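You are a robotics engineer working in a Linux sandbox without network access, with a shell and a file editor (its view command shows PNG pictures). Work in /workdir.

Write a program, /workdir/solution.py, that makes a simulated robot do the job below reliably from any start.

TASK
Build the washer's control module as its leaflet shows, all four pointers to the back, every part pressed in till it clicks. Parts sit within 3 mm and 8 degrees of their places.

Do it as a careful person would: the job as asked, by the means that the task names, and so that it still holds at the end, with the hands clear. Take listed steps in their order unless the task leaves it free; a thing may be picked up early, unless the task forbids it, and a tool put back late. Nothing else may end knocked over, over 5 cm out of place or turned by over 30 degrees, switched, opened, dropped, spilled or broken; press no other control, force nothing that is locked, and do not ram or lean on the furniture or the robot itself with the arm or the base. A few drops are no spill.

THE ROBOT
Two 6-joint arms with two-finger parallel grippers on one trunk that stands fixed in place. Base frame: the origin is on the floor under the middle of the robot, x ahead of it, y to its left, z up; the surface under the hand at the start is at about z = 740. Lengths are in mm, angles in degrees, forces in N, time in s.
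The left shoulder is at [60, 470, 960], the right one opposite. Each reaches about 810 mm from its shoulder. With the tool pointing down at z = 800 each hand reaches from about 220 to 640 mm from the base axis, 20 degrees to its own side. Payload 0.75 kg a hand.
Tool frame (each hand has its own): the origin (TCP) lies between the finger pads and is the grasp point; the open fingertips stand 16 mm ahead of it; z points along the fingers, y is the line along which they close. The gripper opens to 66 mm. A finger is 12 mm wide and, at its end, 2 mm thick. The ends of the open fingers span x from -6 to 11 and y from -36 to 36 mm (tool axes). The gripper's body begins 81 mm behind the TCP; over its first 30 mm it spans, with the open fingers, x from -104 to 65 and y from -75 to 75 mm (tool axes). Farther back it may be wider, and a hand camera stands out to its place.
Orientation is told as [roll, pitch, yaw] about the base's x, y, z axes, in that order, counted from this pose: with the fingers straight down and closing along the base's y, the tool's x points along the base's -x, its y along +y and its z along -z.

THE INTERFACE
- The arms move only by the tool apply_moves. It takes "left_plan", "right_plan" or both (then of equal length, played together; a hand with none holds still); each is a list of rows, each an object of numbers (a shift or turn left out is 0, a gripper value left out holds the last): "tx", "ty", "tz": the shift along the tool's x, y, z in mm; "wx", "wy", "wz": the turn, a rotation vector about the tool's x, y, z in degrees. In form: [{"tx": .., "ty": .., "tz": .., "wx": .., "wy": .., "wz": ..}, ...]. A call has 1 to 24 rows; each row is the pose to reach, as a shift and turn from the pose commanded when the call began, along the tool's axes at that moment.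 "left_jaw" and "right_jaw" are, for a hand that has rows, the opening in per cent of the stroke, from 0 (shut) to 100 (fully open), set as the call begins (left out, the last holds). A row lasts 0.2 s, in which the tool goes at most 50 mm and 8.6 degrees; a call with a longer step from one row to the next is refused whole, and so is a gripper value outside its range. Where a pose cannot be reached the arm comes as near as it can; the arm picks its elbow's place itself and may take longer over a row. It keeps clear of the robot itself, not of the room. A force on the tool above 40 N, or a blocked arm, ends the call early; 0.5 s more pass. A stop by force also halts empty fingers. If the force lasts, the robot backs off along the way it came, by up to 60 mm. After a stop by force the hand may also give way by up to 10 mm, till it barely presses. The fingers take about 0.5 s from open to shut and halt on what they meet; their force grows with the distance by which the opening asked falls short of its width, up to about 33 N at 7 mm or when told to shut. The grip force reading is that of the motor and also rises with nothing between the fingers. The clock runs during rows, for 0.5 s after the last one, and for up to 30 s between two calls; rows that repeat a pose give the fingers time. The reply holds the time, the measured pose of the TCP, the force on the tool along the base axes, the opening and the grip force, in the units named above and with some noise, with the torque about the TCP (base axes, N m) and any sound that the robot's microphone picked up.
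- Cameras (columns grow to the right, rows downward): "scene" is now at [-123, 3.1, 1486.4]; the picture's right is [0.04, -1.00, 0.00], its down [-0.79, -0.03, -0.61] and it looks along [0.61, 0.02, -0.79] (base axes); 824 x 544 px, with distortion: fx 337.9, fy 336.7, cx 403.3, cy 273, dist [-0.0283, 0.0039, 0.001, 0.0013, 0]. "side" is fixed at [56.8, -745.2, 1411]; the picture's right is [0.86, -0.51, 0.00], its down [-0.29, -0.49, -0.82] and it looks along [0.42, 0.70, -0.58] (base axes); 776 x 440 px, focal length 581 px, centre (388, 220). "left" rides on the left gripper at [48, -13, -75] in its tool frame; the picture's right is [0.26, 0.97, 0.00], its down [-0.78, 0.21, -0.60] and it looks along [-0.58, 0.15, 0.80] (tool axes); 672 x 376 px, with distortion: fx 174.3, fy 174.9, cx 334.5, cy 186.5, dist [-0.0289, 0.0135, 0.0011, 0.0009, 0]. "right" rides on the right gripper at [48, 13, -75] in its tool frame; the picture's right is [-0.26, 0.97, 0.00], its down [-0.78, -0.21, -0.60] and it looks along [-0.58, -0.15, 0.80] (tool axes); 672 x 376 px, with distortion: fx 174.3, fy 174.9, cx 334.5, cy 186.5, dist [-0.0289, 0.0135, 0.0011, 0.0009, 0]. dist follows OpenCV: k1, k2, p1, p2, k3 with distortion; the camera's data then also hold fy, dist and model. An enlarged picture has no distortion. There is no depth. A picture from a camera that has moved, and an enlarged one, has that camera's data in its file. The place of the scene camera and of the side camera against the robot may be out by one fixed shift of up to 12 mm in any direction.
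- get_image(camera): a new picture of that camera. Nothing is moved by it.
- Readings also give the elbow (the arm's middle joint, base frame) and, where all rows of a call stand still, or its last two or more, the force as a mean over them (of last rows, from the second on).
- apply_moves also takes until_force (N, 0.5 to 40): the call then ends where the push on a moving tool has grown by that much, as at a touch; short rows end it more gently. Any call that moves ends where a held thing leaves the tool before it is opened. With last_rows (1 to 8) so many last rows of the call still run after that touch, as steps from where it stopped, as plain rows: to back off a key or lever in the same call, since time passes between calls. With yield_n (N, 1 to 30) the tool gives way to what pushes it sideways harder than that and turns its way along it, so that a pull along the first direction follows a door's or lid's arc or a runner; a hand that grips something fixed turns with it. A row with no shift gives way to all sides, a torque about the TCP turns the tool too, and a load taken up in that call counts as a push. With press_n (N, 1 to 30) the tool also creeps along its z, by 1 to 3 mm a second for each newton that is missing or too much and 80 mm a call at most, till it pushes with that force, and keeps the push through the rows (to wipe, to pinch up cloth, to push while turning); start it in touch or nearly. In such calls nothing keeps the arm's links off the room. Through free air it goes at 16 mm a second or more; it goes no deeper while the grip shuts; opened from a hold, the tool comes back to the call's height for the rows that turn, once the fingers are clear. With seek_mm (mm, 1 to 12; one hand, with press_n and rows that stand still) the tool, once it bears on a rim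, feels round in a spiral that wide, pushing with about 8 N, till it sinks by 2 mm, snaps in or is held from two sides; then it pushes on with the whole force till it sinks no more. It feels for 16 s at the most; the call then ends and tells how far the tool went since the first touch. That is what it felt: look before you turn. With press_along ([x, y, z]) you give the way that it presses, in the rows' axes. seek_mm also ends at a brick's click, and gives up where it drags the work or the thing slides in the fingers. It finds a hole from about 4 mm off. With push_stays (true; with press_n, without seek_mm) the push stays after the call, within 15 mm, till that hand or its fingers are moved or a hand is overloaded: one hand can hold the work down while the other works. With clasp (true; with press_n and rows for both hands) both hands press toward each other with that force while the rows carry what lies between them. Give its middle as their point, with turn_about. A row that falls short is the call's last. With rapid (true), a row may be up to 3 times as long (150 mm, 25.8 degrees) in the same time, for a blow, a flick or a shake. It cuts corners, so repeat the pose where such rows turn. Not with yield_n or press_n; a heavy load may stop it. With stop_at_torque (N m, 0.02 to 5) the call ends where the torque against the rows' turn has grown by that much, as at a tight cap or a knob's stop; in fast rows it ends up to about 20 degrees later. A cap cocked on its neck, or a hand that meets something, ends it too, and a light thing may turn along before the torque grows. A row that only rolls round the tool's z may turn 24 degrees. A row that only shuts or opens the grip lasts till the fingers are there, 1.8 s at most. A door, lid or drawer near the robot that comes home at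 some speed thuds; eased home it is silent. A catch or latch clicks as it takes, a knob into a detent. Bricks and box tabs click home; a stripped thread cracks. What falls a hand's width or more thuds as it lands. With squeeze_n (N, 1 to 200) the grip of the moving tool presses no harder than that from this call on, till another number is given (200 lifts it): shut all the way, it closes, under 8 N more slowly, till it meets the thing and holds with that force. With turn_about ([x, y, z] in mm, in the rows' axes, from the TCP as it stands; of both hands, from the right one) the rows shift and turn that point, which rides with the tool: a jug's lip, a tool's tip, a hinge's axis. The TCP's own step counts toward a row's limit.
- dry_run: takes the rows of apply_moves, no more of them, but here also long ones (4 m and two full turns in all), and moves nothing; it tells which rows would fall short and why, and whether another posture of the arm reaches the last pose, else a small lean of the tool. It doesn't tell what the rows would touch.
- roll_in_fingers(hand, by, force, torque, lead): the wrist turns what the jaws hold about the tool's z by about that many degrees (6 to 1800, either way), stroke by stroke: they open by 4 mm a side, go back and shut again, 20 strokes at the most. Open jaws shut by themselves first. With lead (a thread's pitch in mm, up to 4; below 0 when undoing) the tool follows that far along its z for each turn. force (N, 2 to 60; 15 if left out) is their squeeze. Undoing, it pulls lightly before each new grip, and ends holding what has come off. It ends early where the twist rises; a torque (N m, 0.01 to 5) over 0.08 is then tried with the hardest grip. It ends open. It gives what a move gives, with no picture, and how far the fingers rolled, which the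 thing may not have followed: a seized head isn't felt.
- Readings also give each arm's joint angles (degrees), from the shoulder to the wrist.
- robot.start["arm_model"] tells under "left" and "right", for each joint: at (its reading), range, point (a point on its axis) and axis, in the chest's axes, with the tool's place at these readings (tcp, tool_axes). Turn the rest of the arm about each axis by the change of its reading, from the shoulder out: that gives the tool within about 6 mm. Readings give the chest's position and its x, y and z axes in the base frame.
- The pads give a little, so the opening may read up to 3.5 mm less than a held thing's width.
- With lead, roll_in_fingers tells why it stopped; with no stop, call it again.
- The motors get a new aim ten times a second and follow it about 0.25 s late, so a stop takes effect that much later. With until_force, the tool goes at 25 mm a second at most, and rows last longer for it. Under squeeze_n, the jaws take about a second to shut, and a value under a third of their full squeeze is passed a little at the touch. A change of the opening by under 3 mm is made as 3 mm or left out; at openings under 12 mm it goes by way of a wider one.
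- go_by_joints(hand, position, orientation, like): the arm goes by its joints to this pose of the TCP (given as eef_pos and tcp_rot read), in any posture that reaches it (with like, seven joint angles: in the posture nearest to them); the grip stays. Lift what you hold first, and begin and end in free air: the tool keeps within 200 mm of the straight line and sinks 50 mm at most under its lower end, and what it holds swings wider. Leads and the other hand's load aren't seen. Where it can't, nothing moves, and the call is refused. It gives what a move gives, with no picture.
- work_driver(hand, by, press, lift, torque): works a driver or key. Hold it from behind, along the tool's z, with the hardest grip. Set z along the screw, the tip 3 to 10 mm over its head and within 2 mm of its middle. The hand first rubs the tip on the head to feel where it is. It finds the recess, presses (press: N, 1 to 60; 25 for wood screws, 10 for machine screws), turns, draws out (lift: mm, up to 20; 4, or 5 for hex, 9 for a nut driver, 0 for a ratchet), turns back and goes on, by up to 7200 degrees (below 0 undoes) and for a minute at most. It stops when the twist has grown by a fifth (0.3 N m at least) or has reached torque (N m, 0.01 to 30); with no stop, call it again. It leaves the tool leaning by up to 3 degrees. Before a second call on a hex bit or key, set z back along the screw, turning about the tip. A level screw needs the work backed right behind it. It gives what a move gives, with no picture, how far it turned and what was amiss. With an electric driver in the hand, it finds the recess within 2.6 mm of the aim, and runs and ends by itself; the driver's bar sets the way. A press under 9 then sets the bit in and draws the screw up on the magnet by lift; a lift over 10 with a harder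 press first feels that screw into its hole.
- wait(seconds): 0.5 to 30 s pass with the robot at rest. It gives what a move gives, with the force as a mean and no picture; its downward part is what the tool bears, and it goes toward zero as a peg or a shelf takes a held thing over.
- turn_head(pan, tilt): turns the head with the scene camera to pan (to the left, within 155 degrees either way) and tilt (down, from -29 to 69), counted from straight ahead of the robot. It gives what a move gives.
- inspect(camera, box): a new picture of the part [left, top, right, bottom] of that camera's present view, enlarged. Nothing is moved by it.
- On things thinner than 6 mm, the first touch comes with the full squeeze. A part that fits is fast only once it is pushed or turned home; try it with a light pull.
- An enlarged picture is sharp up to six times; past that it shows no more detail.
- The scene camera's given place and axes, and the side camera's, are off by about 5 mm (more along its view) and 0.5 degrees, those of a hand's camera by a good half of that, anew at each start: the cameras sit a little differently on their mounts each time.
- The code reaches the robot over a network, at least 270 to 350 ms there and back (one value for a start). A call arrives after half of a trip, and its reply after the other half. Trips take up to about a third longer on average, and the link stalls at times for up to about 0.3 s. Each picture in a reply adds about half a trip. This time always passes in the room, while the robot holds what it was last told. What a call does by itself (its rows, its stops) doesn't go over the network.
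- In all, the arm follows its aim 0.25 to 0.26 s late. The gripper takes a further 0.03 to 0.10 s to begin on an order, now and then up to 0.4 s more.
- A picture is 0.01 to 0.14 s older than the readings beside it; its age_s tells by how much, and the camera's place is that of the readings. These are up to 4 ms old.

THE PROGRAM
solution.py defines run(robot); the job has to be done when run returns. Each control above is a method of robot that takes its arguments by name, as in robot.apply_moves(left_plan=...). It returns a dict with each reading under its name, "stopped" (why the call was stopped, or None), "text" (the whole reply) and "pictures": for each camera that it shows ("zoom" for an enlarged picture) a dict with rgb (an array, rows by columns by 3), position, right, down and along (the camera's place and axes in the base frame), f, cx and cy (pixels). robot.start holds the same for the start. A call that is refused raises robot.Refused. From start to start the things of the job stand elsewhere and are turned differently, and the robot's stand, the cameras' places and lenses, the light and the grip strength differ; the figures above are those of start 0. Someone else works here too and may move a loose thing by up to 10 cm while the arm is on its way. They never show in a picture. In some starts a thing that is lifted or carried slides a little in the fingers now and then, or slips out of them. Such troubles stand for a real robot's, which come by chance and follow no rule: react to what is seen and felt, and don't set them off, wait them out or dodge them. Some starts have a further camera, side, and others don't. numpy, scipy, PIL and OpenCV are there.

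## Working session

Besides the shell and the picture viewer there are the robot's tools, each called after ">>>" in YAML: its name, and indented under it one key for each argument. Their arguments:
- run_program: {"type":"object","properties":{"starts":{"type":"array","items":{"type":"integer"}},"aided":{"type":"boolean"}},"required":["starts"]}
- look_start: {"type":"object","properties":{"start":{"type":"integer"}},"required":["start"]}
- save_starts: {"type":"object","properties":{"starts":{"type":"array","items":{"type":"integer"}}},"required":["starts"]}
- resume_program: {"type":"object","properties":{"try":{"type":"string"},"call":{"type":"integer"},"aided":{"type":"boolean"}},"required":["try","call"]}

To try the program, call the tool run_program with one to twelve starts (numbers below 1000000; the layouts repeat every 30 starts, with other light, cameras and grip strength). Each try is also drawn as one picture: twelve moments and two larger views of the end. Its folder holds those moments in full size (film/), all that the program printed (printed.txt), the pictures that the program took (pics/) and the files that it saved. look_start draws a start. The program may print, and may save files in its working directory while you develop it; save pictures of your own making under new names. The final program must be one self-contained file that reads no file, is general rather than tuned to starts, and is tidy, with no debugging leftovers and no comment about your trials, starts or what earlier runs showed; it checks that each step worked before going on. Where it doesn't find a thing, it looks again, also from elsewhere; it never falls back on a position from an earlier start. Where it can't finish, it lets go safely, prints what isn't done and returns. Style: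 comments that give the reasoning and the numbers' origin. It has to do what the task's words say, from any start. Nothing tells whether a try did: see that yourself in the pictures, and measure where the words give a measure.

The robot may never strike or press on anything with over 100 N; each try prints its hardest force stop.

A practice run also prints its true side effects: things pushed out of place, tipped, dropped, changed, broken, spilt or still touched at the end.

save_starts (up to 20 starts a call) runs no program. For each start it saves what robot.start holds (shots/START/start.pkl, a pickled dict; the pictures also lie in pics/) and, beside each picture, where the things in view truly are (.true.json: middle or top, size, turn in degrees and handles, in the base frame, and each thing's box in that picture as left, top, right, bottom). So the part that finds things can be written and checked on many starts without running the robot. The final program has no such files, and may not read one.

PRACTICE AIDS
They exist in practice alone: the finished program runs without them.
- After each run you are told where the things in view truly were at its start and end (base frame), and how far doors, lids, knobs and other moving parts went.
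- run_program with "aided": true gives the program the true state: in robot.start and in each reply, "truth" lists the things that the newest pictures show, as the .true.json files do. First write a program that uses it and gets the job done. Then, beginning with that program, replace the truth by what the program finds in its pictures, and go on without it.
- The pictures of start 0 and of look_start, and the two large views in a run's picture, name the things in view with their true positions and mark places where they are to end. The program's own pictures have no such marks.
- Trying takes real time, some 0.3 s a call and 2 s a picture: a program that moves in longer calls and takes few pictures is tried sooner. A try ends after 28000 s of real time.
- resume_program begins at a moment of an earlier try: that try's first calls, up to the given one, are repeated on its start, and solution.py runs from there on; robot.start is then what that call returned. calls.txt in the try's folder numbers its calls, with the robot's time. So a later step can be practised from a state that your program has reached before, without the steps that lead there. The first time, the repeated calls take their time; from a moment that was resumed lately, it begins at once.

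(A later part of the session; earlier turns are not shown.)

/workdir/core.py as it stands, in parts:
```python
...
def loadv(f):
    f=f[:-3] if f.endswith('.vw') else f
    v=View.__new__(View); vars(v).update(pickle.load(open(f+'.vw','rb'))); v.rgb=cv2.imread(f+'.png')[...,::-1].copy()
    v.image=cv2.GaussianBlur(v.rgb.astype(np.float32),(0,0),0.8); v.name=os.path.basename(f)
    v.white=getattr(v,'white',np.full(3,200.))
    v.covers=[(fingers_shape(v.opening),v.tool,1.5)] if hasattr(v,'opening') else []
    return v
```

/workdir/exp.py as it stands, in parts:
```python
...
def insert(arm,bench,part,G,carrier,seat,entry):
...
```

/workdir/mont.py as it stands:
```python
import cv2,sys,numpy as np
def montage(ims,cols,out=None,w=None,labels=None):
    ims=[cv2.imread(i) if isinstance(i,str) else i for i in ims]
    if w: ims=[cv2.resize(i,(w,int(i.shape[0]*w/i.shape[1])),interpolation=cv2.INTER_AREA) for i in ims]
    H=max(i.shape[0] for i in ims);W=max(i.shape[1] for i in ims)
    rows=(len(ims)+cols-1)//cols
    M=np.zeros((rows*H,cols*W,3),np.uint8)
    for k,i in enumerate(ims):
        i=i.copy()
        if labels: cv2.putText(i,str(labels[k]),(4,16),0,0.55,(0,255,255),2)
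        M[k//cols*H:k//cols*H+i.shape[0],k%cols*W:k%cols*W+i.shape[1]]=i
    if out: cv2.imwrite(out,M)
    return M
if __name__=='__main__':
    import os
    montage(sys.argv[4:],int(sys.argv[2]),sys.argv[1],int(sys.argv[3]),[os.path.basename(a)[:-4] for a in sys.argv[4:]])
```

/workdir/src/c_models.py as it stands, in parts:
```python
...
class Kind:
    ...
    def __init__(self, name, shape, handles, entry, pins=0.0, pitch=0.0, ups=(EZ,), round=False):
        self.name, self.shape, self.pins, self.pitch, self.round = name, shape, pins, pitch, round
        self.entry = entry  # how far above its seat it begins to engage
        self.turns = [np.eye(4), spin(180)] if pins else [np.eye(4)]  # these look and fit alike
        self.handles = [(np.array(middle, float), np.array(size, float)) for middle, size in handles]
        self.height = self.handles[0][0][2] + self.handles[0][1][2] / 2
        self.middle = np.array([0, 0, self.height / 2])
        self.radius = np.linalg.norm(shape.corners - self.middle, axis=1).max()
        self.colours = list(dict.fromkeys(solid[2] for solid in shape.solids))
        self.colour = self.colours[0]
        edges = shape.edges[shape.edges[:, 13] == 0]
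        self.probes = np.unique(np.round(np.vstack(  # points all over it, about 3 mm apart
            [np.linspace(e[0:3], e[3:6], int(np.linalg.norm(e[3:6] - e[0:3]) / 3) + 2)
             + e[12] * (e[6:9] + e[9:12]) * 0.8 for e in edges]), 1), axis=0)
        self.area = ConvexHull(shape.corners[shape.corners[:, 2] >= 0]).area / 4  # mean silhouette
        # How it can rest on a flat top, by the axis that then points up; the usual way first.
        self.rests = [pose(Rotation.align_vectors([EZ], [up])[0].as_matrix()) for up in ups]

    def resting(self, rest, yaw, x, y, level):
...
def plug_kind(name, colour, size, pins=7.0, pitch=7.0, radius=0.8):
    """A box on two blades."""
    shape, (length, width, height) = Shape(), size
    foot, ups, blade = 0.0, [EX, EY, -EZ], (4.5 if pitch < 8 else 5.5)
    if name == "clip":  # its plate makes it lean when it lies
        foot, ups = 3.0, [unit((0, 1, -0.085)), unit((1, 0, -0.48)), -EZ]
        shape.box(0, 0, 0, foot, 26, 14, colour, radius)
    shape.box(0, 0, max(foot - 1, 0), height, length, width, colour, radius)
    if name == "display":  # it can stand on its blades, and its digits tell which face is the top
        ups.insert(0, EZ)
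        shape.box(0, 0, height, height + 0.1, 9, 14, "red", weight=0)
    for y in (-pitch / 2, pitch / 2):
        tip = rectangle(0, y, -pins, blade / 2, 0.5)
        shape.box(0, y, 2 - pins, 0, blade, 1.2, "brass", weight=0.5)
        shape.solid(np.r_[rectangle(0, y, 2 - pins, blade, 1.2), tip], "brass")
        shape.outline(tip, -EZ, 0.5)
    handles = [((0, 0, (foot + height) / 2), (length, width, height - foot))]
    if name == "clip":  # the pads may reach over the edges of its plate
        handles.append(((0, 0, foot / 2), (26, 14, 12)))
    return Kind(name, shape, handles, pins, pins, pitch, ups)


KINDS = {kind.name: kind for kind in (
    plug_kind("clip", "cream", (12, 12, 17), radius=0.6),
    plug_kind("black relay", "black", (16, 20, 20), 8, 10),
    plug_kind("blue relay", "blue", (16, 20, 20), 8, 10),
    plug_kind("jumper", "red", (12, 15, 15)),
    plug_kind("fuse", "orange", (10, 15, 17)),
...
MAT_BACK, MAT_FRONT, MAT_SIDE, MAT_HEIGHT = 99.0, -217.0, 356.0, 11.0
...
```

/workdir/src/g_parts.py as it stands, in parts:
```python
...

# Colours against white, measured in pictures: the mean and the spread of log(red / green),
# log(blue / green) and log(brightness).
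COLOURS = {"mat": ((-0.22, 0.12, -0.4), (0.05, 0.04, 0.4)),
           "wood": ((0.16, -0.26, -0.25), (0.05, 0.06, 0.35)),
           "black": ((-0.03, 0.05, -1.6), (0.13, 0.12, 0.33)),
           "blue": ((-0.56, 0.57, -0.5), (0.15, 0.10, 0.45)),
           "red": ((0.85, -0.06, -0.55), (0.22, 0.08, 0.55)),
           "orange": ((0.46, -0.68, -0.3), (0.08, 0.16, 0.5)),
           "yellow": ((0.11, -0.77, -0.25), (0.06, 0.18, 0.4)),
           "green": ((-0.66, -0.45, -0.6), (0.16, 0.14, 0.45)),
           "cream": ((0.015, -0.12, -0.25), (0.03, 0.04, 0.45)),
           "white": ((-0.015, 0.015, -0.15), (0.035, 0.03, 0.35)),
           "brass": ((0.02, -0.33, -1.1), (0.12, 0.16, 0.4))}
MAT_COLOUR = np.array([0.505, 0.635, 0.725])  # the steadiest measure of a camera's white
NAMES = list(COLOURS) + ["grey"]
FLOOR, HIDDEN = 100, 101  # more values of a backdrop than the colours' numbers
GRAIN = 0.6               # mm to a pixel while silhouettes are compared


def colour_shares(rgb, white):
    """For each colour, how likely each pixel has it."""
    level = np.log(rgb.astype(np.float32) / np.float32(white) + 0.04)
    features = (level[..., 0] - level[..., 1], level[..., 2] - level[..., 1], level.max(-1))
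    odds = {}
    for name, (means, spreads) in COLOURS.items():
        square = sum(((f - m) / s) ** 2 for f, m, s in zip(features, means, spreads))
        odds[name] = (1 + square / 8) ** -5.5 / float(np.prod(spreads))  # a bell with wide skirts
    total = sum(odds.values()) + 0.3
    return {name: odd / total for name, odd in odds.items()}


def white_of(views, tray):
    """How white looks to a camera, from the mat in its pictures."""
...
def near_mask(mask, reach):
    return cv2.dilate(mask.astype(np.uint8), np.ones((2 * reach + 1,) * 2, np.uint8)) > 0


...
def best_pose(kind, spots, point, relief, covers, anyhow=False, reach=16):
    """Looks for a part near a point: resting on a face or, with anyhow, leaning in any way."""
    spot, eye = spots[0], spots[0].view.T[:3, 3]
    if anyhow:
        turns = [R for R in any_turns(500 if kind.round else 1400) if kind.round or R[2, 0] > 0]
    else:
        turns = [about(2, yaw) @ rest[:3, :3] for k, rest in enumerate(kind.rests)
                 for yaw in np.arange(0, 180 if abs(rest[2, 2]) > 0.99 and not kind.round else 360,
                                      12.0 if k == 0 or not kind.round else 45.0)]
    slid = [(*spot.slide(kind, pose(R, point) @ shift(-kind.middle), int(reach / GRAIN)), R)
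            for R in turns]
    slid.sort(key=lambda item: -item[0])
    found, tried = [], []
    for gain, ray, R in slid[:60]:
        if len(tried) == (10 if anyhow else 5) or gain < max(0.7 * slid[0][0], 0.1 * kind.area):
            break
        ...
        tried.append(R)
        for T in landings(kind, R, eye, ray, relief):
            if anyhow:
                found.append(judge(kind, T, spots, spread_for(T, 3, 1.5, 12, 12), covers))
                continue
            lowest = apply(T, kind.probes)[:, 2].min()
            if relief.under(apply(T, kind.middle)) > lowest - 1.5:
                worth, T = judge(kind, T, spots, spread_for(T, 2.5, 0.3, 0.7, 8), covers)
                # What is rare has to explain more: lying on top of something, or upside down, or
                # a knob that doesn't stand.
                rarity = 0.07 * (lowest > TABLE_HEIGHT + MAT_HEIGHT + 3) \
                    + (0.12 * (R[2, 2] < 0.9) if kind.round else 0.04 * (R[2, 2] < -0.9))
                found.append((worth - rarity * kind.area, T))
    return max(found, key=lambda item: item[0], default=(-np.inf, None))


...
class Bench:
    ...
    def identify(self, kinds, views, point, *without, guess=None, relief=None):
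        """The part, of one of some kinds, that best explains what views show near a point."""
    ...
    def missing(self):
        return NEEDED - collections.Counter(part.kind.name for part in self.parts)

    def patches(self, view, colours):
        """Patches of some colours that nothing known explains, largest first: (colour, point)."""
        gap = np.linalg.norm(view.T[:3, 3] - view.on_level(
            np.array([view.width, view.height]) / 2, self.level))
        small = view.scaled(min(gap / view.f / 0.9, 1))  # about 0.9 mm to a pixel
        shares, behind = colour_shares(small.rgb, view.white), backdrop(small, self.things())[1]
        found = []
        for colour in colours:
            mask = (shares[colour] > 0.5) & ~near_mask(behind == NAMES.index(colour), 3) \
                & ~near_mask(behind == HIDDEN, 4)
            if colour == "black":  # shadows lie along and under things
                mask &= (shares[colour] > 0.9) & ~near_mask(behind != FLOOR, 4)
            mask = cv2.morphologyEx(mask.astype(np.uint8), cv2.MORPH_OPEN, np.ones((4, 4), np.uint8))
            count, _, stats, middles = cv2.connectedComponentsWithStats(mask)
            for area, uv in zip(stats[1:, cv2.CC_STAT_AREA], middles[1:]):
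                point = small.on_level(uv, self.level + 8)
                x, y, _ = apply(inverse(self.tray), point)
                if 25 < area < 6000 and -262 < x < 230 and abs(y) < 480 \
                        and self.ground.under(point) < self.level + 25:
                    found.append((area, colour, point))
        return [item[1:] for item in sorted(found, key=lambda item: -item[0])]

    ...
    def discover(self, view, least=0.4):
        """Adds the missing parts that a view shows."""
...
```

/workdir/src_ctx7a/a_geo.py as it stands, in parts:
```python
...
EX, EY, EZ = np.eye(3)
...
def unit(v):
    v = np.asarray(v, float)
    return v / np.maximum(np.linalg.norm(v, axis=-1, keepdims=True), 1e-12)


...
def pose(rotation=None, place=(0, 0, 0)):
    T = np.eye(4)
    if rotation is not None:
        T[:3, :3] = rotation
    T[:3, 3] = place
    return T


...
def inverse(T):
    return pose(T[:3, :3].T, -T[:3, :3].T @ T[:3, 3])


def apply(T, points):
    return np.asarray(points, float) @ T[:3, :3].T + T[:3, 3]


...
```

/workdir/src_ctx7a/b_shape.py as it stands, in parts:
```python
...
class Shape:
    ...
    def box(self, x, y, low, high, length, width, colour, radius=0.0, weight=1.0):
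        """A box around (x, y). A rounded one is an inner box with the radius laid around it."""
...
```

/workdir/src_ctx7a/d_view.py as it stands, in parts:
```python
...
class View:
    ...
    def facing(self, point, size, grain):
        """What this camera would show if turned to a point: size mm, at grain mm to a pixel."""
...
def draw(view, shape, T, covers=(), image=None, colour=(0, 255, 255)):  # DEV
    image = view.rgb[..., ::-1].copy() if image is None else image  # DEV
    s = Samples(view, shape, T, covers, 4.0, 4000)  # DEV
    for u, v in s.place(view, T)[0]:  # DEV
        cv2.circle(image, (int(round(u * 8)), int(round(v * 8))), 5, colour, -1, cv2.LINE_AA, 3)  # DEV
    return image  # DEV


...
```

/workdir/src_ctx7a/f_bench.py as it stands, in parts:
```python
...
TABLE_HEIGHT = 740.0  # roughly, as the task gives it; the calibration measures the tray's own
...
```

```bash
cd /workdir && cat src/j_job.py xdev.py
```

```text
# ---------------------------------------------------------------------------------------------
# The job.
# ---------------------------------------------------------------------------------------------

PLACES = [[(name, "housing", seat[:3, 3]) for name, seat in BOARD_PLACES.items()], *STEPS]
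MOST_TROUBLES = 80


def footprint(*poses, margin=0.0):
    """A relief of the ground that the housing covers on its way through some poses."""
    shape, ring = Shape(), rectangle(0, 0, 0, 144 + 2 * margin, 196 + 2 * margin)
    corners = np.vstack([apply(T, ring) for T in poses])
    shape.solid(np.r_[corners, corners + 50 * EZ], None)
    return Relief(0).add(shape, np.eye(4))


class Job:
    def __init__(self, robot):
        self.robot = robot
        self.arms = [Arm(robot, name) for name in ("left", "right")]
        self.bench = self.hands = self.berth = None
        self.head = np.eye(4)  # the scene camera's true pose against its given one
        self.tables, self.troubles = {}, 0

    # Looking

    def find_tray(self):
        """The scene camera's view of the tray, and its pose; the head turns until it shows."""
        for pan, tilt in ((0, 50), (15, 45), (-15, 45), (0, 60), (0, 38)):
            self.robot.turn_head(pan=pan, tilt=tilt)
            picture = self.robot.get_image(camera="scene")["pictures"]["scene"]
            tray = find_mat(View(picture))
            if tray is None:
                continue
            view = mosaic(self.robot, picture, apply(tray, SURVEYED))
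            tray, share, _ = search(view, STAGE, tray, 60, (8, 8, 8, 0.7, 0.7, 2), (), (-1, 0, 1),
                                    (-12, 0, 12))
            if share > 0.6:
                # The tray lies level on the table; what the picture says else is the camera's error.
                level = shift(*tray[:2, 3], TABLE_HEIGHT + MAT_HEIGHT) @ spin(heading(tray[:3, 0]))
                self.picture, self.head = picture, level @ inverse(tray)
                view.T = self.head @ view.T
                return view, level
        raise Trouble("the tray is not to be seen")

    def prepare(self):
        for arm in self.arms:
            arm.jump(park_pose(arm))
        view, tray = self.find_tray()
        self.bench = Bench(tray)
        self.hands = Hands(self.arms, self.bench)
        self.survey(view)
        stage = Shape().add(TRAY, np.eye(4))
        for carrier in self.bench.carriers.values():
            stage.add(carrier.kind.shape, inverse(tray) @ carrier.T)
        for arm in self.arms:
            arm.limit = self.bench.limit
            if cached_calibration(arm): continue  # DEV
            if not any(calibrate(arm, tray, stage) for _ in range(3)):
                raise Trouble(f"the {arm.name} arm cannot be calibrated")
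            cache_calibration(arm)  # DEV
            self.hands.park()

    def survey(self, view=None):
        """Looks over the whole tray, with both arms out of the way."""
        bench, hold = self.bench, self.hands.hold
        if view is None:
            self.hands.park()
            view = mosaic(self.robot, self.picture, apply(bench.tray, SURVEYED))
            view.T = self.head @ view.T
        view.white = white_of([view], bench.tray)
        if hold is not None:
            hold.part.own = hold.T
        bench.review(view, hold and hold.part)
        bench.discover(view)
        self.hands.stale = False
        dev_survey(self, view)  # DEV

    def sweep(self, name):
        """Looks for a missing part with the hands' cameras, behind and between things."""
        bench = self.bench
        for x, y, arm in itertools.product((110, -60, -190), (60, 280), self.arms):
            found = calibration_pose(arm, bench.tray, self.hands.height, (x, y), 30, 35, 180)
            if not bench.loose(name) and found is not None:
                self.hands.park(arm)
                arm.travel(arm.cleared(found[0], 0), self.hands.height, STROKE)
                view = arm.look(apply(bench.tray, (x, -arm.side * y, 0)), 260)
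                bench.discover(view)
                dev_sweep(self, view)  # DEV

    def attempt(self, task, *arguments):
        """Does a task. After any trouble the hands go clear, and None is returned."""
        try:
            if self.hands.stale:
                self.survey()
            return task(*arguments)
        except (Trouble, self.robot.Refused) as trouble:
            self.troubles += 1
            print("TROUBLE", trouble)  # DEV
            if self.troubles > MOST_TROUBLES:
                raise Trouble(f"too much went wrong, at last: {trouble}") from None
        self.recover()
        self.hands.stale = True
        return None

    def recover(self):
        """Lets go of what is seated or lost, keeps what is still held, and parks both arms."""
        hands, hold = self.hands, self.hands.hold
        if hold is not None:
            hold.arm.relax()
            if hold.lost and hold.part.holder is None:  # it is looked for below where it left
                hold.part.own = sliding(hold.part.T, hold.T) @ hold.part.T
            if hold.lost or hold.part.root.kind.name == "housing":
                hands.hold, hold.arm.load = None, 0.0
                hold.arm.relax(0 if hold.lost else hold.width + 2 * NARROW, 3)
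        for arm in self.arms:
            for _ in range(3):
                try:
                    if distance(arm.T, park_pose(arm))[0] > 60:
                        arm.glide(arm.cleared(arm.T, hands.height + 20), step=12, learn=False)
                        hands.park(*set(self.arms) - {arm})
                    break
                except Trouble as trouble:
                    print("TROUBLE in recovery", trouble)  # DEV
                    arm.jump(shift(0, 0, 60) @ arm.given_pose(arm.read))

    # Moving parts

    def stations(self, kind):
        if kind not in self.tables or distance(self.tables[kind].tray, self.bench.tray)[0] > 2:
            self.tables = dict([*self.tables.items()][-1:])  # they are large
            self.tables[kind] = Stations(kind, self.arms, self.bench)
        return self.tables[kind]

    def carry(self, routes):
        """Makes one move, on the cheapest of some routes. Returns whether there was one to make."""
        hands, planned = self.hands, None
        if hands.hold is None:
            moves = [(move, route) for route in routes for move in [route.best()] if move]
            if not moves:
                return any(self.fetch(route) for route in routes)
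            planned, route = min(moves, key=lambda item: item[0].cost)
            dev_plan(self, route, planned)  # DEV
            if not hands.pick(route.part, planned, route.room):
                return True
            hands.lift()
            hands.hold.check()
        hold = hands.hold
        route = next(route for route in routes if route.part is hold.part)
        move = route.best(hold)
        dev_plan(self, route, move)  # DEV
        if planned and planned.target.holder and not (move and move.target.holder):
            self.bench.shunned.append((hold.arm, planned.target.T @ planned.grasp))
        if move is not None and move.target.holder is not None:
            hands.put_in(move.target, route.room)
        elif move is not None:
            hands.set_down(move.target, route.room)
        else:
            self.put_away(route.room)
        return True

    def put_away(self, room):
        """Gets rid of the held thing: a board goes back on its stand, if it can."""
        hold = self.hands.hold
        T = self.bench.tray @ STAND_PLACES.get(hold.part.kind.name, np.eye(4))
        if hold.part.kind.name in BOARD_PLACES and feasible(hold.arm, hold.grasp, hold.width, T, room):
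            self.hands.set_down(Target(T), room)
        else:
            self.hands.drop(room)

    def fetch(self, route):
        """Takes a part that no clean grasp reaches to open ground. Returns whether a hand can try."""
        part = route.part
        if part.kind.name in CARRIERS:
            return False
        grasps = rough_grasps(part)
        move = grasps.cheapest(self.arms, grasps.prices(self.arms, part.T, route.room))
        print("  FETCH", part.kind.name, move.arm.name, "%.1f" % move.cost, apply(inverse(self.bench.tray), part.middle), "lean %.0f" % angle_between((part.T @ move.grasp)[:3, 2], -EZ), move.width)  # DEV
        if np.isfinite(move.cost) and self.hands.pick(part, move, route.room, rough=True):
            self.hands.lift()
            self.hands.drop(route.room)
        return np.isfinite(move.cost)

    def goals(self, name, on, place):
        holder = self.bench.carriers[on]
        goal = Target(holder.T @ shift(place), holder, shift(place))
        return [goal.turned(turn) for turn in {**KINDS, **CARRIERS}[name].turns]

    def seated(self, name, on, place):
        """The part that is in a place, or None."""
        return next((part for part in [*self.bench.carriers.values(), *self.bench.parts]
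                     if part.holder is self.bench.carriers[on]
                     and np.linalg.norm(part.own[:3, 3] - place) < 3), None)

    def clear(self, reserved, *but):
        """Moves the loose parts off some ground. Returns whether it is free."""
        for _ in range(20):
            if self.hands.stale:
                self.survey()
            hold = self.hands.hold
            parts = [hold.part] if hold else [
                part for part in self.bench.loose() if part not in but
                and reserved.under(apply(part.T, part.kind.probes)).any()]
            if not parts:
                return True
            routes = (Route(self, part, [goal for place in itertools.chain(*PLACES)
                                         if place[0] == part.kind.name
                                         for goal in self.planned_goals(*place)], reserved)
                      for part in parts)
            if not any(self.carry([route]) for route in routes):
                return False
        return False

    def planned_goals(self, name, on, place):
        """The goals of a place, once the housing is at its berth and the boards are in it."""
        carrier = self.berth @ BOARD_PLACES.get(on, np.eye(4))
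        return [Target(carrier @ goal.seat) for goal in self.goals(name, on, place)]

    def tool_poses(self):
        """For putting each part in, and for pressing it: the tool's poses, in the housing's axes,
        that have room once the earlier parts are there, and what each costs."""
        housing, found = self.bench.tray, []
        relief = Relief(self.bench.level).add(CARRIERS["housing"].shape, housing)
        for name, seat in BOARD_PLACES.items():
            relief.add(CARRIERS[name].shape, housing @ seat)
        for name, on, place in itertools.chain(*STEPS):
            kind, seat = KINDS[name], BOARD_PLACES.get(on, np.eye(4)) @ shift(place)
            room = Room(self.bench, relief)
            for grasps in (grasps_of(kind), punches_of(kind)):
                costs = grasps.crowding(housing @ seat, room) + grasps.costs
                free = np.isfinite(costs)
                found.append((seat @ grasps.poses[free], costs[free]))
            relief.add(kind.shape, housing @ seat)
        return found

    def choose_berth(self):
        """Where the housing is best built up: the arms press straight only up to 590 mm out."""
        bench, housing = self.bench, self.bench.carriers["housing"]
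        room, needs = Room(bench, bench.ground), self.tool_poses()
        starts = {name: grasps_of(part.kind).prices(self.arms, part.T, room)
                  for name, part in bench.carriers.items()}
        # Sideways it has 40 mm between the nests.
        berths = [bench.tray @ shift(x, y) for x in range(-135, 1, 15) for y in range(-36, 37, 18)]
        options = []
        for T in berths + ([housing.T] if distance(bench.tray, housing.T)[1] < 2 else []):
            work = sum(min(60, *((arm.strain(T @ poses) + costs).min() for arm in self.arms))
                       for poses, costs in needs)
            swept = footprint(housing.T, T, margin=15)
            blockers = sum(swept.under(apply(part.T, part.kind.probes)).any()
                           for part in bench.loose())
            way = distance(housing.T, T)[0]
            # Nearer than 420 mm, a leaning hand would meet the robot's stand.
            options.append((work / 2 + 1.5 * blockers + way / 50 + 2 * (way > 0)
                            + max(420 - T[0, 3], 0) / 3, T))
        best = (np.inf, housing.T)
        for cost, T in sorted(options, key=lambda option: option[0]):
            for name, part in bench.carriers.items():  # the carriers have to get there, too
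                goal, grasps = T @ BOARD_PLACES.get(name, np.eye(4)), grasps_of(part.kind)
                if cost < best[0] and distance(goal, part.T)[0] > 0:
                    cost += (starts[name] + grasps.prices(self.arms, goal, room) + grasps.costs).min()
            best = min(best, (cost, T), key=lambda option: option[0])
        print("berth %.1f" % best[0], motion_of(inverse(bench.tray) @ best[1]))  # DEV
        return best[1]

    def bring_housing(self):
        """Slides the housing to its berth, by itself or by a board that is fast in it. Returns False
        as long as there is more to do about that."""
        bench, hands, housing = self.bench, self.hands, self.bench.carriers["housing"]
        carriers = [part for part in bench.carriers.values() if part is housing or part.clicked]
        off, turned = distance(housing.T, self.berth)
        # Once the building has begun, it has to have been pushed far to be worth bringing back.
        there = off < 10 and turned < 3 if len(carriers) == 1 else off < 30 and turned < 8
        free = self.clear(footprint(housing.T, margin=3) if there
                          else footprint(housing.T, self.berth, margin=15))
        if there or not free:
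            return True
        options, ground = [], Room(bench, bench.ground)
        for part in carriers:
            grasps, room = grasps_of(part.kind), Room(bench, bench.relief(part))
            goal = Target(self.berth @ inverse(housing.T) @ part.T)
            options.append((grasps.cheapest(self.arms, grasps.prices(self.arms, part.T, room)
                                            + grasps.prices(self.arms, goal.T, ground), goal),
                            part, room))
        move, part, room = min(options, key=lambda option: option[0].cost)
        print("  DRAG", part.kind.name, move.arm.name, "%.1f" % move.cost, off, turned)  # DEV
        if not np.isfinite(move.cost):
            return True
        if hands.pick(part, move, room):
            hold = hands.hold
            for _ in range(2):
                move.arm.glide(shift(0, 0, 0.5) @ move.target.T @ hold.grasp, step=10, learn=False)
                hold.check()
            part.slide_to(hold.T)
            hands.release(ground)
            hands.stale = True
        return False

    def fill(self, name, on, place):
        """Brings a part into its place and presses it home. Returns whether it has clicked."""
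        bench, hands = self.bench, self.hands
        for _ in range(14):
            part = self.seated(name, on, place)
            if part is not None and part.clicked:
                return True
            if hands.hold is not None and (part is not None or hands.hold.part.kind.name != name):
                self.clear(Relief(0))
            if part is not None:
                hands.punch(part)
                continue
            if hands.stale and hands.hold is None:
                self.survey()
            if name in KINDS and not bench.loose(name):
                self.sweep(name)
            parts = [bench.carriers[name]] if name in CARRIERS else bench.loose(name)
            if not self.carry([Route(self, part, self.goals(name, on, place)) for part in parts]):
                print("NO WAY", name, len(parts))  # DEV
                for part in parts:  # its neighbours may be in the hand's way
                    self.clear(footprint(shift(part.middle)), part)
                return False
        return False

    def undone(self, places):
        return [place for place in places if not getattr(self.seated(*place), "clicked", False)]

    def build(self):
        if self.berth is None:  # DEV
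            self.berth = self.choose_berth()
        for step in PLACES:
            self.hands.stale = True
            for _ in range(4):
                for place in self.undone(step):
                    for _ in range(4):
                        any(self.attempt(self.bring_housing) for _ in range(5))
                        checkpoint(self, place)  # DEV
                        if self.attempt(self.fill, *place) is not None:
                            break
                if not self.undone(step):
                    break
                self.hands.stale = True
            else:
                print("STEP FAILED", self.undone(step))  # DEV
                if step is not PLACES[0]: continue  # DEV
                return
import pickle, time, os, re, json, glob
np.set_printoptions(precision=2,suppress=True,linewidth=200)
def save(view,name,**extra):
    cv2.imwrite(name+'.png',view.rgb[...,::-1])
    pickle.dump(dict({k:v for k,v in vars(view).items() if k not in('rgb','image','covers')},**extra),open(name+'.vw','wb'))
T0,LIMIT=time.time(),7000
class Tap:
    """counts calls"""
    def __init__(self,robot,n=0): self.robot=robot; self.n=n; self.start=robot.start; self.Refused=robot.Refused; self.clock=0; self.truth={}; self.latest=[]
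    def __getattr__(self,name):
        f=getattr(self.robot,name)
        def call(**k):
            if time.time()-T0>LIMIT: raise RuntimeError('out of real time')
            self.n+=1; r=f(**k); self.clock=r.get('clock',self.clock)
            if r.get('truth'): self.latest=r['truth'] if isinstance(r['truth'],list) else r['truth'].get('things',[])
            h=re.findall(r'heard[^\n]*',r.get('text',''))
            if h: print('      [%d %s] %s'%(self.n,name,h))
            return r
        return call
def start_number():
    m=re.search(r'start(\d+)',os.getcwd()); return int(m.group(1)) if m else -1
DEV=dict(job=None,shots=True)
def shot(view,label,*things):
    if not DEV['shots']: return
    im=None
    for shape,T in things: im=draw(view,shape,T,view.covers,im)
    n=DEV['job'].robot.n
    cv2.imwrite('s%04d_%s.jpg'%(n,label.replace(' ','_')),view.rgb[...,::-1] if im is None else im)
    print('      shot',n)
NM={'nylon clip':'clip','jumper plug':'jumper','plug-in fuse':'fuse','display module':'display','cycle dial':'dial','option knob':'knob'}
def true_tray():
    if 'tray' not in DEV:
        try:
            T=[t for f in glob.glob('/workdir/shots/%d/pics/*.true.json'%(start_number()%30)) for t in json.load(open(f))['things']]
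            mb=[t for t in T if t['name'].startswith('main')][0]['centre']; DEV['tray']=np.array([mb[0]-36,mb[1]-230,751.])
        except Exception: DEV['tray']=None
    return DEV['tray']
def truth_of(hands,kind,T):
    L=[t for t in DEV['job'].robot.latest if NM.get(t['name'],t['name'])==kind.name]
    if not L or true_tray() is None: return ''
    c=apply(inverse(hands.bench.tray)@T,(0,0,(kind.height-kind.pins)/2))+true_tray()
    t=min(L,key=lambda t:np.linalg.norm(t['centre']-c))
    return 'TRUTH err %s tilt %.0f/%d'%((c-t['centre']).round(1),angle_between(T[:3,2],EZ),t['tilt'])+(' yaw %.0f/%d'%(heading(T[:3,0]),wrap(t['yaw']+90)) if kind.round else '')
def cache_file(arm): return '/workdir/cache/n%d_%s.pkl'%(start_number(),arm.name)
def cached_calibration(arm):
    if not os.path.exists(cache_file(arm)): return False
    tray,arm.offsets,arm.mount,base,arm.learnt,arm.white=pickle.load(open(cache_file(arm),'rb'))
    arm.base=DEV['job'].bench.tray@inverse(tray)@base; return True
def cache_calibration(arm):
    pickle.dump((DEV['job'].bench.tray,arm.offsets,arm.mount,arm.base,arm.learnt,arm.white),open(cache_file(arm),'wb'))
    print('calibrated',arm.name,arm.offsets,motion_of(arm.mount),arm.learnt.ravel())
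def dev_survey(job,view):
    b=job.bench; n=job.robot.n
    im=None
    for shape,T in b.things(b.stand): im=draw(view,shape,T,(),im)
    cv2.imwrite('s%04d_survey.jpg'%n,im)
    dev_save(view,'survey',state=bench_state(b))
    print('SURVEY',n,'missing',dict(b.missing()))
    for p in b.loose():
        t=truth_of(job.hands,p.kind,p.T); m=re.match(r'TRUTH err \[(.*)\] tilt (\d+)/(\d+)',t)
        if p.worth<.6 or m and (np.linalg.norm([float(x) for x in m.group(1).split()])>2.5 or abs(int(m.group(2))-int(m.group(3)))>8): print('   doubtful',p.kind.name,'%.2f'%p.worth,apply(inverse(b.tray),p.middle).round(0),t)
def dev_sweep(job,view):
    b=job.bench; im=None
    for shape,T in b.things(b.stand): im=draw(view,shape,T,(),im)
    cv2.imwrite('s%04d_sweep.jpg'%job.robot.n,im); print('SWEEP',job.robot.n,'missing',dict(b.missing())); dev_save(view,'sweep',state=bench_state(b))
def bench_state(b): return dict(tray=b.tray,parts=[(p.kind.name,p.own,p.worth,None if p.holder is None else p.holder.kind.name,p.clicked) for p in [*b.carriers.values(),*b.parts]])
def dev_save(view,label,**extra):
    if not DEV['shots']: return
    d={k:v for k,v in vars(view).items() if k not in('rgb','image','covers')}
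    pickle.dump(dict(d,jpg=cv2.imencode('.jpg',view.rgb[...,::-1],[cv2.IMWRITE_JPEG_QUALITY,95,cv2.IMWRITE_JPEG_SAMPLING_FACTOR,cv2.IMWRITE_JPEG_SAMPLING_FACTOR_444])[1],truth=DEV['job'].robot.latest,**extra),open('v%04d_%s.pkl'%(DEV['job'].robot.n,label),'wb'))
def dev_hold(hold,view,expected,T,share,slid,has_slid):
    kind=hold.part.kind; hands=DEV['job'].hands
    print("    hold%s %.2f %s | %.2f %s apart %.2f open %.1f"%(' SLID' if has_slid else '',share,motion_of(inverse(expected)@T).round(1),slid[1],motion_of(inverse(expected)@slid[0]).round(1),edges_apart(view,kind.shape,T,slid[0]),hold.arm.opening),truth_of(hands,kind,T),truth_of(hands,kind,slid[0]) if has_slid else '')
    dev_save(view,'hold',kind=kind.name,expected=expected,found=T,slid=slid[0],tray=hands.bench.tray)
    if has_slid or share<.7: shot(view,'hold',(kind.shape,slid[0] if has_slid else T))
def dev_plan(job,route,move):
    if move is None: print('  PLAN none for',route.part.kind.name); return
    t=move.target; G=move.grasp; tray=inverse(job.bench.tray)
    print('  PLAN[%d %.0fs]'%(job.robot.n,job.robot.clock),'held' if job.hands.hold else 'pick',route.part.kind.name,move.arm.name,'%.1f'%move.cost,'at',apply(tray,route.part.middle).round(0),'lean %.0f>%.0f'%(angle_between((route.part.T@G)[:3,2],-EZ),angle_between((t.T@G)[:3,2],-EZ)),'close','XYZ'[np.abs(G[:3,1]).argmax()],'tip',apply(G,TIP).round(1),'->','mat' if t.holder is None else t.holder.kind.name,apply(tray,t.T[:3,3]).round(0))
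ARMKEYS='offsets mount base learnt white aim read opening load limit clicks camera picture shoulder side name force'.split()
def checkpoint(job,place):
    print('PLACE[%d %.0fs cpu %.0f real %.0f]'%(job.robot.n,job.robot.clock,time.process_time(),time.time()-T0),place[0],tuple(float(x) for x in place[2]))
    if job.hands.hold is not None or not DEV['shots']: return
    b=job.bench; allp=[*b.carriers.values(),*b.parts]
    st=dict(n=job.robot.n,arms=[{k:getattr(a,k) for k in ARMKEYS} for a in job.arms],tray=b.tray,head=job.head,picture=job.picture,berth=job.berth,
        parts=[(p.kind.name,p.own,p.worth,None if p.holder is None else p.holder.kind.name,p.clicked) for p in allp])
    for d in [st['picture']]+[a['picture'] for a in st['arms']]: pass
    def slim(p): return dict(p,rgb=np.broadcast_to(np.uint8(0),p['rgb'].shape).shape)
    st['picture']=slim(st['picture'])
    for a in st['arms']: a['picture']=slim(a['picture'])
    pickle.dump(st,open('ck%04d.pkl'%job.robot.n,'wb'))
def restore(robot,f):
    st=pickle.load(open(f,'rb')); job=Job.__new__(Job); job.robot=robot; robot.n=st['n']; job.tables,job.troubles={},0
    def fat(p): return dict(p,rgb=np.zeros(p['rgb'],np.uint8))
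    job.arms=[]
    for d in st['arms']:
        a=Arm.__new__(Arm); vars(a).update(d); a.robot=robot; a.picture=fat(d['picture']); job.arms.append(a)
    job.head,job.picture,job.berth=st['head'],fat(st['picture']),st['berth']
    b=job.bench=Bench(st['tray']); job.hands=Hands(job.arms,b); b.limit=job.arms[0].limit
    for name,own,worth,holder,clicked in st['parts']:
        p=b.carriers[name] if name in CARRIERS else Part(KINDS[name],own,worth)
        p.own,p.clicked,p.holder=own,clicked,holder and b.carriers[holder]
        if name in KINDS: b.parts.append(p)
    return job
def run(robot):
    import contextlib, traceback
    robot=Tap(robot)
    with open('log.txt','w',buffering=1) as f, contextlib.redirect_stdout(f):
        try:
            if robot.start.get('clock',0)>1:
                job=DEV['job']=restore(robot,open('/workdir/resume_%d.txt'%start_number()).read().strip())
                for place in job.undone(list(itertools.chain(*PLACES)))[:1]: checkpoint(job,place); job.attempt(job.fill,*place)
            else:
                job=DEV['job']=Job(robot); job.prepare()
            job.build(); job.recover(); job.survey()
        except Exception: traceback.print_exc(file=f)
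    job=DEV['job']; left=job.undone(list(itertools.chain(*PLACES)))
    print('calls',robot.n,'troubles',job.troubles,'cpu %.0f'%time.process_time(),'undone',[p[0] for p in left])
```

```bash
cd /workdir && cat tmp/det.py; echo ------; cat tmp/col.py; echo -----; cat tmp/det2.py; cat core.py; ls shots/0 shots/0/pics; ls tmp | head -100
```

```text
import sys,time; sys.path.insert(0,'/workdir')
from core import *; from truth import *
SC=[(0,'runs/010_start0/scene')]+[(n,f'runs/013_start{n}/scene') for n in(1,3,4,5,6,7,8)]
NM={'nylon clip':'clip','jumper plug':'jumper','plug-in fuse':'fuse','display module':'display','cycle dial':'dial','option knob':'knob'}
if __name__=='__main__':
  crops=[];labels=[]
  for n,f in SC:
    if len(sys.argv)>1 and str(n) not in sys.argv[1:]: continue
    v=loadv(f); tray=v.tray; t0=time.time(); v.white=white_of([v],tray)
    b=Bench(tray); b.discover(v); TR=rel(n)
    print(n,'missing',dict(b.missing()),'%.1f s'%(time.time()-t0),' '.join('%.2f'%p.worth for p in b.parts))
    for p in b.parts:
        kind,T=p.kind,p.T
        c=apply(inverse(tray)@T,(0,0,(kind.height-kind.pins)/2)); tilt=angle_between(T[:3,2],EZ)
        tr=min(TR,key=lambda t:np.linalg.norm(t[1]-c)); known=kind.name not in('blue key','yellow key')
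        bad=known and (np.linalg.norm(tr[1]-c)>1.6 or abs(tilt-tr[3])>5 or NM.get(tr[0],tr[0])!=kind.name or kind.round and abs(wrap(heading(T[:3,0])-tr[2]))>6)
        if bad: print('  %-12s %.2f'%(kind.name,p.worth),c.round(0),'%3.0f %3.0f'%(tilt,heading(T[:3,0])),'|',tr[0],(c-tr[1]).round(1),tr[3],tr[2])
        if bad or p.worth<.7 or not known and abs(tilt-90)>3:
            im=draw(v.facing(p.middle,50,.25),kind.shape,T); crops.append(im); labels.append('%d %s %.2f'%(n,kind.name[:7],p.worth))
  montage(crops,8,'tmp/o.png',200,labels)
------
import sys; sys.path.insert(0,'/workdir')
from core import *; from truth import *
sys.path.insert(0,'/workdir/tmp'); from det import SC,NM
S=dict(SC)
for n,c,pts in ((0,(119,262,-1),[(.48,.40),(.52,.50),(.3,.3),(.36,.6)]),(3,(116,247,-1),[(.5,.41),(.61,.52),(.4,.48),(.3,.3),(.3,.6)]),(3,(-208,-152,8),[(.55,.45),(.55,.62),(.3,.3)]),(6,(140,-198,-4),[(.45,.48),(.47,.58),(.58,.46),(.63,.6),(.3,.3),(.33,.6)]),(4,(-208,64,10),[(.45,.63),(.33,.58)])):
    v=loadv(S[n]); v.white=white_of([v],v.tray); s=v.facing(apply(v.tray,c),76,.6)
    for u,w in pts:
        rgb=s.image[int(w*s.height),int(u*s.width)]; l=np.log(rgb/v.white+.04); sh=colour_shares(rgb[None,None],v.white)
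        print(n,(u,w),rgb.round(),np.array([l[0]-l[1],l[2]-l[1],l.max()]),{k:round(float(x[0,0]),2) for k,x in sh.items() if x>.05})
-----
import sys,time; sys.path.insert(0,'/workdir')
from core import *; from truth import *
sys.path.insert(0,'/workdir/tmp'); from det import SC,NM
crops=[];labels=[]
for n,f in SC:
    v=loadv(f); tray=v.tray; v.white=white_of([v],tray); b=Bench(tray)
    for name,c,yaw,tilt in rel(n):
        k=KINDS[NM.get(name,name)]
        if k.colour=='black' or c[2]<3.5 or c[0]<-205:
            p=apply(tray,c); s=Spot(v,p,b.things()); P=b.patches(v,{k.colour}); d=min([np.linalg.norm((q-p)[:2]) for _,q in P]+[99])
            im=s.view.rgb[...,::-1]; sh=cv2.cvtColor((s.shares[k.colour]*255).astype(np.uint8),cv2.COLOR_GRAY2BGR)
            part=b.identify([k],[v],p)
            if d>12 or part.worth<.6:
                crops+=[draw(s.sharp,k.shape,part.T) if part.T is not None else s.sharp.rgb[...,::-1],sh]; labels+=['%d %s d%.0f'%(n,k.name[:7],d),'w %.2f'%part.worth]
                print(n,k.name,c,tilt,'patch',round(d),'worth %.2f'%part.worth)
montage(crops,6,'tmp/o.png',250,labels)
import glob,os,pickle
_here=os.path.dirname(os.path.abspath(__file__))
for _f in sorted(glob.glob(_here+'/src/[a-y]_*.py')):
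    exec(compile(open(_f).read(),_f,'exec'))
np.set_printoptions(precision=2,suppress=True,linewidth=160)
from mont import montage
def load(f):
    p=pickle.load(open(f+'.pkl','rb')); p['rgb']=cv2.imread(f+'.png')[...,::-1].copy(); v=View(p); v.meta=p; v.name=os.path.basename(f); return v
def loadv(f):
    f=f[:-3] if f.endswith('.vw') else f
    v=View.__new__(View); vars(v).update(pickle.load(open(f+'.vw','rb'))); v.rgb=cv2.imread(f+'.png')[...,::-1].copy()
    v.image=cv2.GaussianBlur(v.rgb.astype(np.float32),(0,0),0.8); v.name=os.path.basename(f)
    v.white=getattr(v,'white',np.full(3,200.))
    v.covers=[(fingers_shape(v.opening),v.tool,1.5)] if hasattr(v,'opening') else []
    return v
shots/0:
pics
start.pkl

shots/0/pics:
000_left.json
000_left.png
000_left.true.json
000_right.json
000_right.png
000_right.true.json
000_scene.json
000_scene.png
000_scene.true.json
000_side.json
000_side.png
000_side.true.json
S.pkl
ba_h.pkl
ba_k.pkl
ba_m.pkl
body.png
body.py
calo.py
col.py
d13.py
dbg.py
det.py
det2.py
diag.py
ev.py
jf.py
jf2.py
jf3.py
lab.py
m.png
m2.png
mem.py
mh.png
mk.png
mm.png
o.png
plansim.py
ps1.txt
ps2.txt
ps_a.txt
ps_b.txt
sceneT.pkl
stats.py
tab.py
v.jpg
```

```bash
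cd /workdir && python - <<'E'
import re
s=open('src/g_parts.py').read()
old=s[s.index('# Colours against white'):s.index('MAT_COLOUR')]
new='''# Colours against white, measured in pictures: the mean and the spread of log(red / green),
# log(blue / green) and log(brightness). The table's wood throws a warm light on what lies on it, so
# some have a second entry: the table in shadow, and the sides of black and cream parts beside it.
COLOURS = (("mat", (-0.22, 0.12, -0.4), (0.05, 0.04, 0.4)),
           ("wood", (0.16, -0.26, -0.25), (0.05, 0.06, 0.35)),
           ("wood", (0.21, -0.33, -0.9), (0.06, 0.07, 0.35)),
           ("black", (-0.03, 0.05, -1.55), (0.13, 0.12, 0.33)),
           ("black", (0.13, -0.14, -1.35), (0.08, 0.06, 0.27)),
           ("blue", (-0.56, 0.57, -0.5), (0.15, 0.10, 0.45)),
           ("red", (0.85, -0.06, -0.55), (0.22, 0.08, 0.55)),
           ("orange", (0.46, -0.68, -0.3), (0.08, 0.16, 0.5)),
           ("yellow", (0.11, -0.77, -0.25), (0.06, 0.18, 0.4)),
           ("green", (-0.66, -0.45, -0.6), (0.16, 0.14, 0.45)),
           ("cream", (0.015, -0.12, -0.25), (0.03, 0.04, 0.45)),
           ("cream", (0.065, -0.17, -0.35), (0.035, 0.035, 0.3)),
           ("white", (-0.015, 0.015, -0.1), (0.035, 0.03, 0.3)),
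           ("brass", (0.02, -0.33, -1.1), (0.12, 0.16, 0.4)))
'''
s=s.replace(old,new)
s=s.replace('NAMES = list(COLOURS) + ["grey"]','NAMES = list(dict.fromkeys(colour[0] for colour in COLOURS)) + ["grey"]')
s=s.replace('''    odds = {}
    for name, (means, spreads) in COLOURS.items():''','''    odds = collections.defaultdict(float)
    for name, means, spreads in COLOURS:''')
s=s.replace("odds[name] = (1 + square / 8)","odds[name] += (1 + square / 8)")
s=s.replace('''                mask &= (shares[colour] > 0.9) & ~near_mask(behind != FLOOR, 4)''','''                mask &= (shares[colour] > 0.75) & ~near_mask(behind != FLOOR, 3)''')
open('src/g_parts.py','w').write(s)
s=open('src/c_models.py').read()
s=s.replace('''    shape.box(0, 0, max(foot - 1, 0), height, length, width, colour, radius)
''','''    elif name != "display":  # it may also lie on the tips of its blades and the edge beside them
        ups.append(unit((pins, 0, length / 2 - blade / 4)))
    shape.box(0, 0, max(foot - 1, 0), height, length, width, colour, radius)
''') if False else s
open('src/c_models.py','w').write(s)
E
grep -n "COLOURS" src/*.py; sed -i 's/heading(T\[:3,0\])-tr\[2\]/heading(T[:3,0])-tr[2]-90/' tmp/det.py; time python tmp/det.py; python tmp/det2.py
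```

```text
src/g_parts.py:52:COLOURS = (("mat", (-0.22, 0.12, -0.4), (0.05, 0.04, 0.4)),
src/g_parts.py:67:NAMES = list(dict.fromkeys(colour[0] for colour in COLOURS)) + ["grey"]
src/g_parts.py:77:    for name, means, spreads in COLOURS:
0 missing {} 11.1 s 1.06 1.24 1.19 1.06 1.02 1.01 0.93 0.92 1.04 0.88 0.98 0.87 0.93 0.75 0.65 0.51
  green key    0.65 [ 117. -129.   -0.]  88  76 | green key [3.3 1.4 2.7] 53 -82.0
  black relay  0.51 [110. 259.   8.]  60  33 | black relay [-9.4 -2.9  9.1] 61 -58.0
1 missing {} 9.6 s 1.27 1.17 1.12 1.11 1.13 1.13 1.06 1.01 1.08 0.85 0.87 0.97 0.96 0.95 0.89 0.78
3 missing {} 35.5 s 1.19 1.23 1.13 1.14 1.13 1.04 1.03 0.86 0.89 1.00 0.96 0.94 0.82 0.81 0.76 0.79
  black relay  0.76 [113. 245.   2.]  60   1 | black relay [-2.6 -1.5  2.6] 61 -91.0
4 missing {} 17.6 s 1.14 1.22 1.12 1.12 1.09 1.07 0.98 0.97 0.95 0.89 0.86 0.99 0.94 0.93 0.91 0.43
  fuse         0.43 [-69. 380.  -3.]  90 -112 | plug-in fuse [ 4.4 -3.7  2.6] 90 66.0
5 missing {} 14.6 s 1.25 1.24 1.13 1.13 1.10 1.06 1.00 0.97 1.07 1.01 0.89 0.92 0.90 0.74 0.64 0.50
6 missing {} 46.1 s 1.13 1.25 1.21 1.17 1.15 1.06 1.13 1.08 1.05 1.03 1.01 0.88 0.88 0.76 0.79 0.57
7 missing {} 6.8 s 1.15 1.19 1.15 1.18 1.17 1.14 1.04 1.01 0.91 1.06 1.06 0.92 0.83 0.99 0.95 0.92
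  jumper       1.06 [-211.  237.    6.]  90  48 | jumper plug [-4.9 -5.6  0.1] 90 -40.0
8 missing {} 23.0 s 1.20 1.23 1.13 1.07 1.12 1.11 1.10 1.03 0.94 0.97 1.04 0.90 0.95 0.80 0.67 0.55
  blue relay   0.94 [-98. 281.   8.]  90 -155 | blue relay [4.9 0.1 0.1] 90 50.0
0 black relay [119. 262.  -1.] 61 patch 10 worth 0.52
3 black relay [116. 247.  -1.] 61 patch 14 worth 0.78
4 fuse [-73. 384.  -6.] 90 patch 8 worth 0.45
6 clip [ 140. -198.   -4.] 94 patch 14 worth 0.58
real	2m45.499s
user	2m45.235s
sys	0m0.296s
```

View /workdir/tmp/o.png

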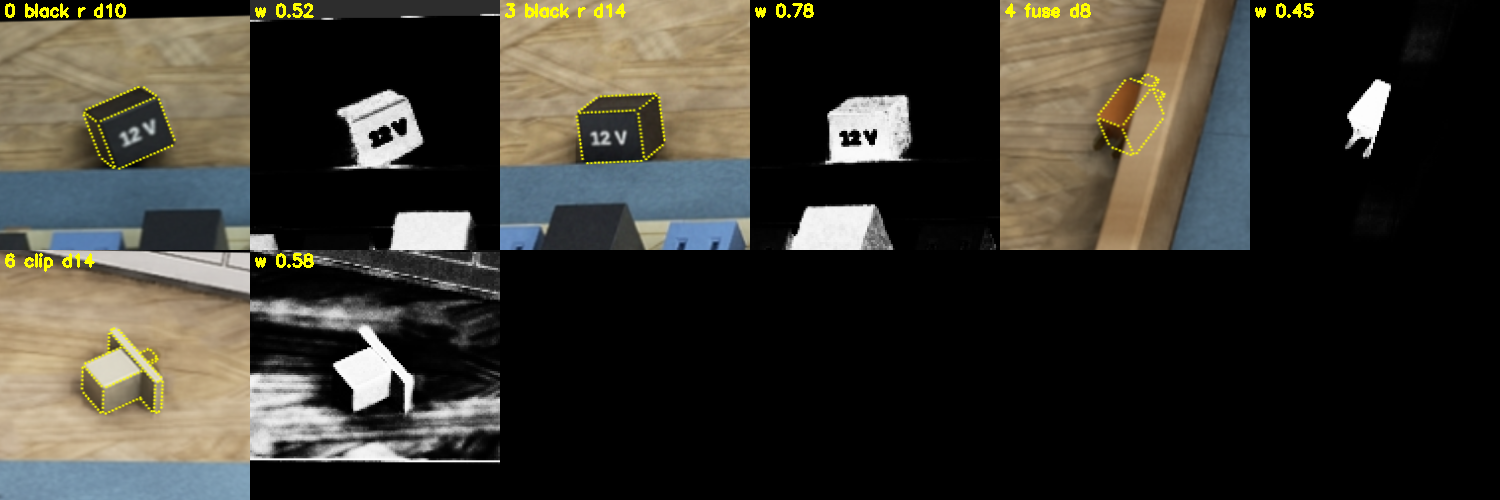

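```bash
cd /workdir && python - <<'E'
s=open('src/g_parts.py').read()
s=s.replace('("cream", (0.065, -0.17, -0.35), (0.035, 0.035, 0.3))','("cream", (0.06, -0.165, -0.5), (0.035, 0.035, 0.2))')
s=s.replace('''for k, rest in enumerate(kind.rests)
                 for yaw in''','''for k, rest in enumerate(kind.rests + kind.tilts)
                 for yaw in''')
s=s.replace('''                # What is rare has to explain more: lying on top of something, or upside down, or
                # a knob that doesn't stand.
                rarity = 0.07 * (lowest > TABLE_HEIGHT + MAT_HEIGHT + 3) \\
                    + (0.12 * (R[2, 2] < 0.9) if kind.round else 0.04 * (R[2, 2] < -0.9))''','''                # What is rare has to explain more: lying on top of something, tilted or upside
                # down, or a knob that doesn't stand.
                rarity = 0.07 * (lowest > TABLE_HEIGHT + MAT_HEIGHT + 3) \\
                    + (0.12 * (R[2, 2] < 0.9) if kind.round
                       else 0.04 * (R[2, 2] < -0.9 or 0.3 < R[2, 2] < 0.9))''')
open('src/g_parts.py','w').write(s)
s=open('src/c_models.py').read()
s=s.replace('''        self.rests = [pose(Rotation.align_vectors([EZ], [up])[0].as_matrix()) for up in ups]
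''','''        # A plug may also stay tilted, on the tip of one blade and the edge beside that.
        aslant = [unit((0, pins, (self.handles[0][1][1] - pitch - 0.5) / 2))] if pins else []
        self.rests, self.tilts = ([pose(Rotation.align_vectors([EZ], [up])[0].as_matrix())
                                   for up in axes] for axes in (ups, aslant))
''')
open('src/c_models.py','w').write(s)
E
time python tmp/det.py
```

```text
0 missing {} 11.8 s 1.06 1.24 1.19 1.07 1.02 1.01 0.93 0.92 1.04 0.88 0.98 0.87 0.93 0.77 0.75 0.51
  black relay  0.51 [110. 259.   8.]  60  33 | black relay [-9.4 -2.9  9.1] 61 -58.0
1 missing {} 7.7 s 1.27 1.17 1.12 1.11 1.13 1.13 1.06 1.01 1.08 0.85 0.97 0.86 0.96 0.95 0.89 0.79
3 missing {} 19.4 s 1.19 1.23 1.13 1.14 1.13 1.04 1.03 0.86 0.89 1.00 0.96 0.94 0.81 0.80 0.75 0.79
  black relay  0.75 [112. 245.   3.]  60   0 | black relay [-4.3 -2.4  4.2] 61 -91.0
4 missing {} 15.8 s 1.14 1.22 1.12 1.12 1.09 1.07 0.98 0.97 0.95 0.89 0.86 0.99 0.94 0.93 0.91 0.43
  fuse         0.43 [-69. 380.  -3.]  90 -112 | plug-in fuse [ 4.4 -3.7  2.6] 90 66.0
5 missing {} 13.3 s 1.25 1.24 1.13 1.13 1.10 1.06 1.00 0.97 1.07 1.01 0.88 0.92 0.90 0.73 0.65 0.50
6 missing {} 28.8 s 1.13 1.25 1.21 1.17 1.15 1.06 1.14 1.08 1.06 1.03 1.01 0.88 0.88 0.76 0.79 0.57
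7 missing {} 6.6 s 1.15 1.19 1.15 1.18 1.17 1.14 1.04 1.00 0.92 1.06 1.06 0.92 0.82 0.99 0.95 0.92
  jumper       1.06 [-211.  237.    6.]  90  48 | jumper plug [-4.9 -5.6  0.1] 90 -40.0
8 missing {'blue key': 1} 17.2 s 1.20 1.23 1.13 1.07 1.12 1.11 1.10 1.03 0.94 0.97 1.04 0.90 0.95 0.80 0.67
  blue relay   0.94 [-98. 281.   8.]  90 -155 | blue relay [4.9 0.1 0.1] 90 50.0
real	2m1.509s
user	2m1.499s
sys	0m0.256s
```

```bash
cd /workdir && cat > tmp/d8.py <<'E'
import sys; sys.path.insert(0,'/workdir')
from core import *; from truth import *
v=loadv('runs/013_start8/scene'); v.white=white_of([v],v.tray); b=Bench(v.tray); b.discover(v)
print(b.missing())
crops=[];labels=[]
for c,p in b.patches(v,{'blue'}):
    part=b.identify([KINDS['blue key']],[v],p); print(apply(inverse(b.tray),p),part.worth)
    s=v.facing(p,76,.25); crops.append(draw(s,part.kind.shape,part.T) if part.T is not None else s.rgb[...,::-1]); labels.append('%.2f'%part.worth)
for p in b.parts:
    if p.kind.colour=='blue':
        s=v.facing(p.middle,76,.25); crops.append(draw(s,p.kind.shape,p.T)); labels.append('%s %.2f'%(p.kind.name,p.worth))
montage(crops,6,'tmp/o.png',300,labels)
E
python tmp/d8.py
```

```text
Counter({'blue key': 1})
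[100.65 154.93   8.  ] 0.3269083093220591
[ 180.55 -378.08    8.  ] -0.04610844275316318
[ 181.7  -234.92    8.  ] 0.1186878866131415
```

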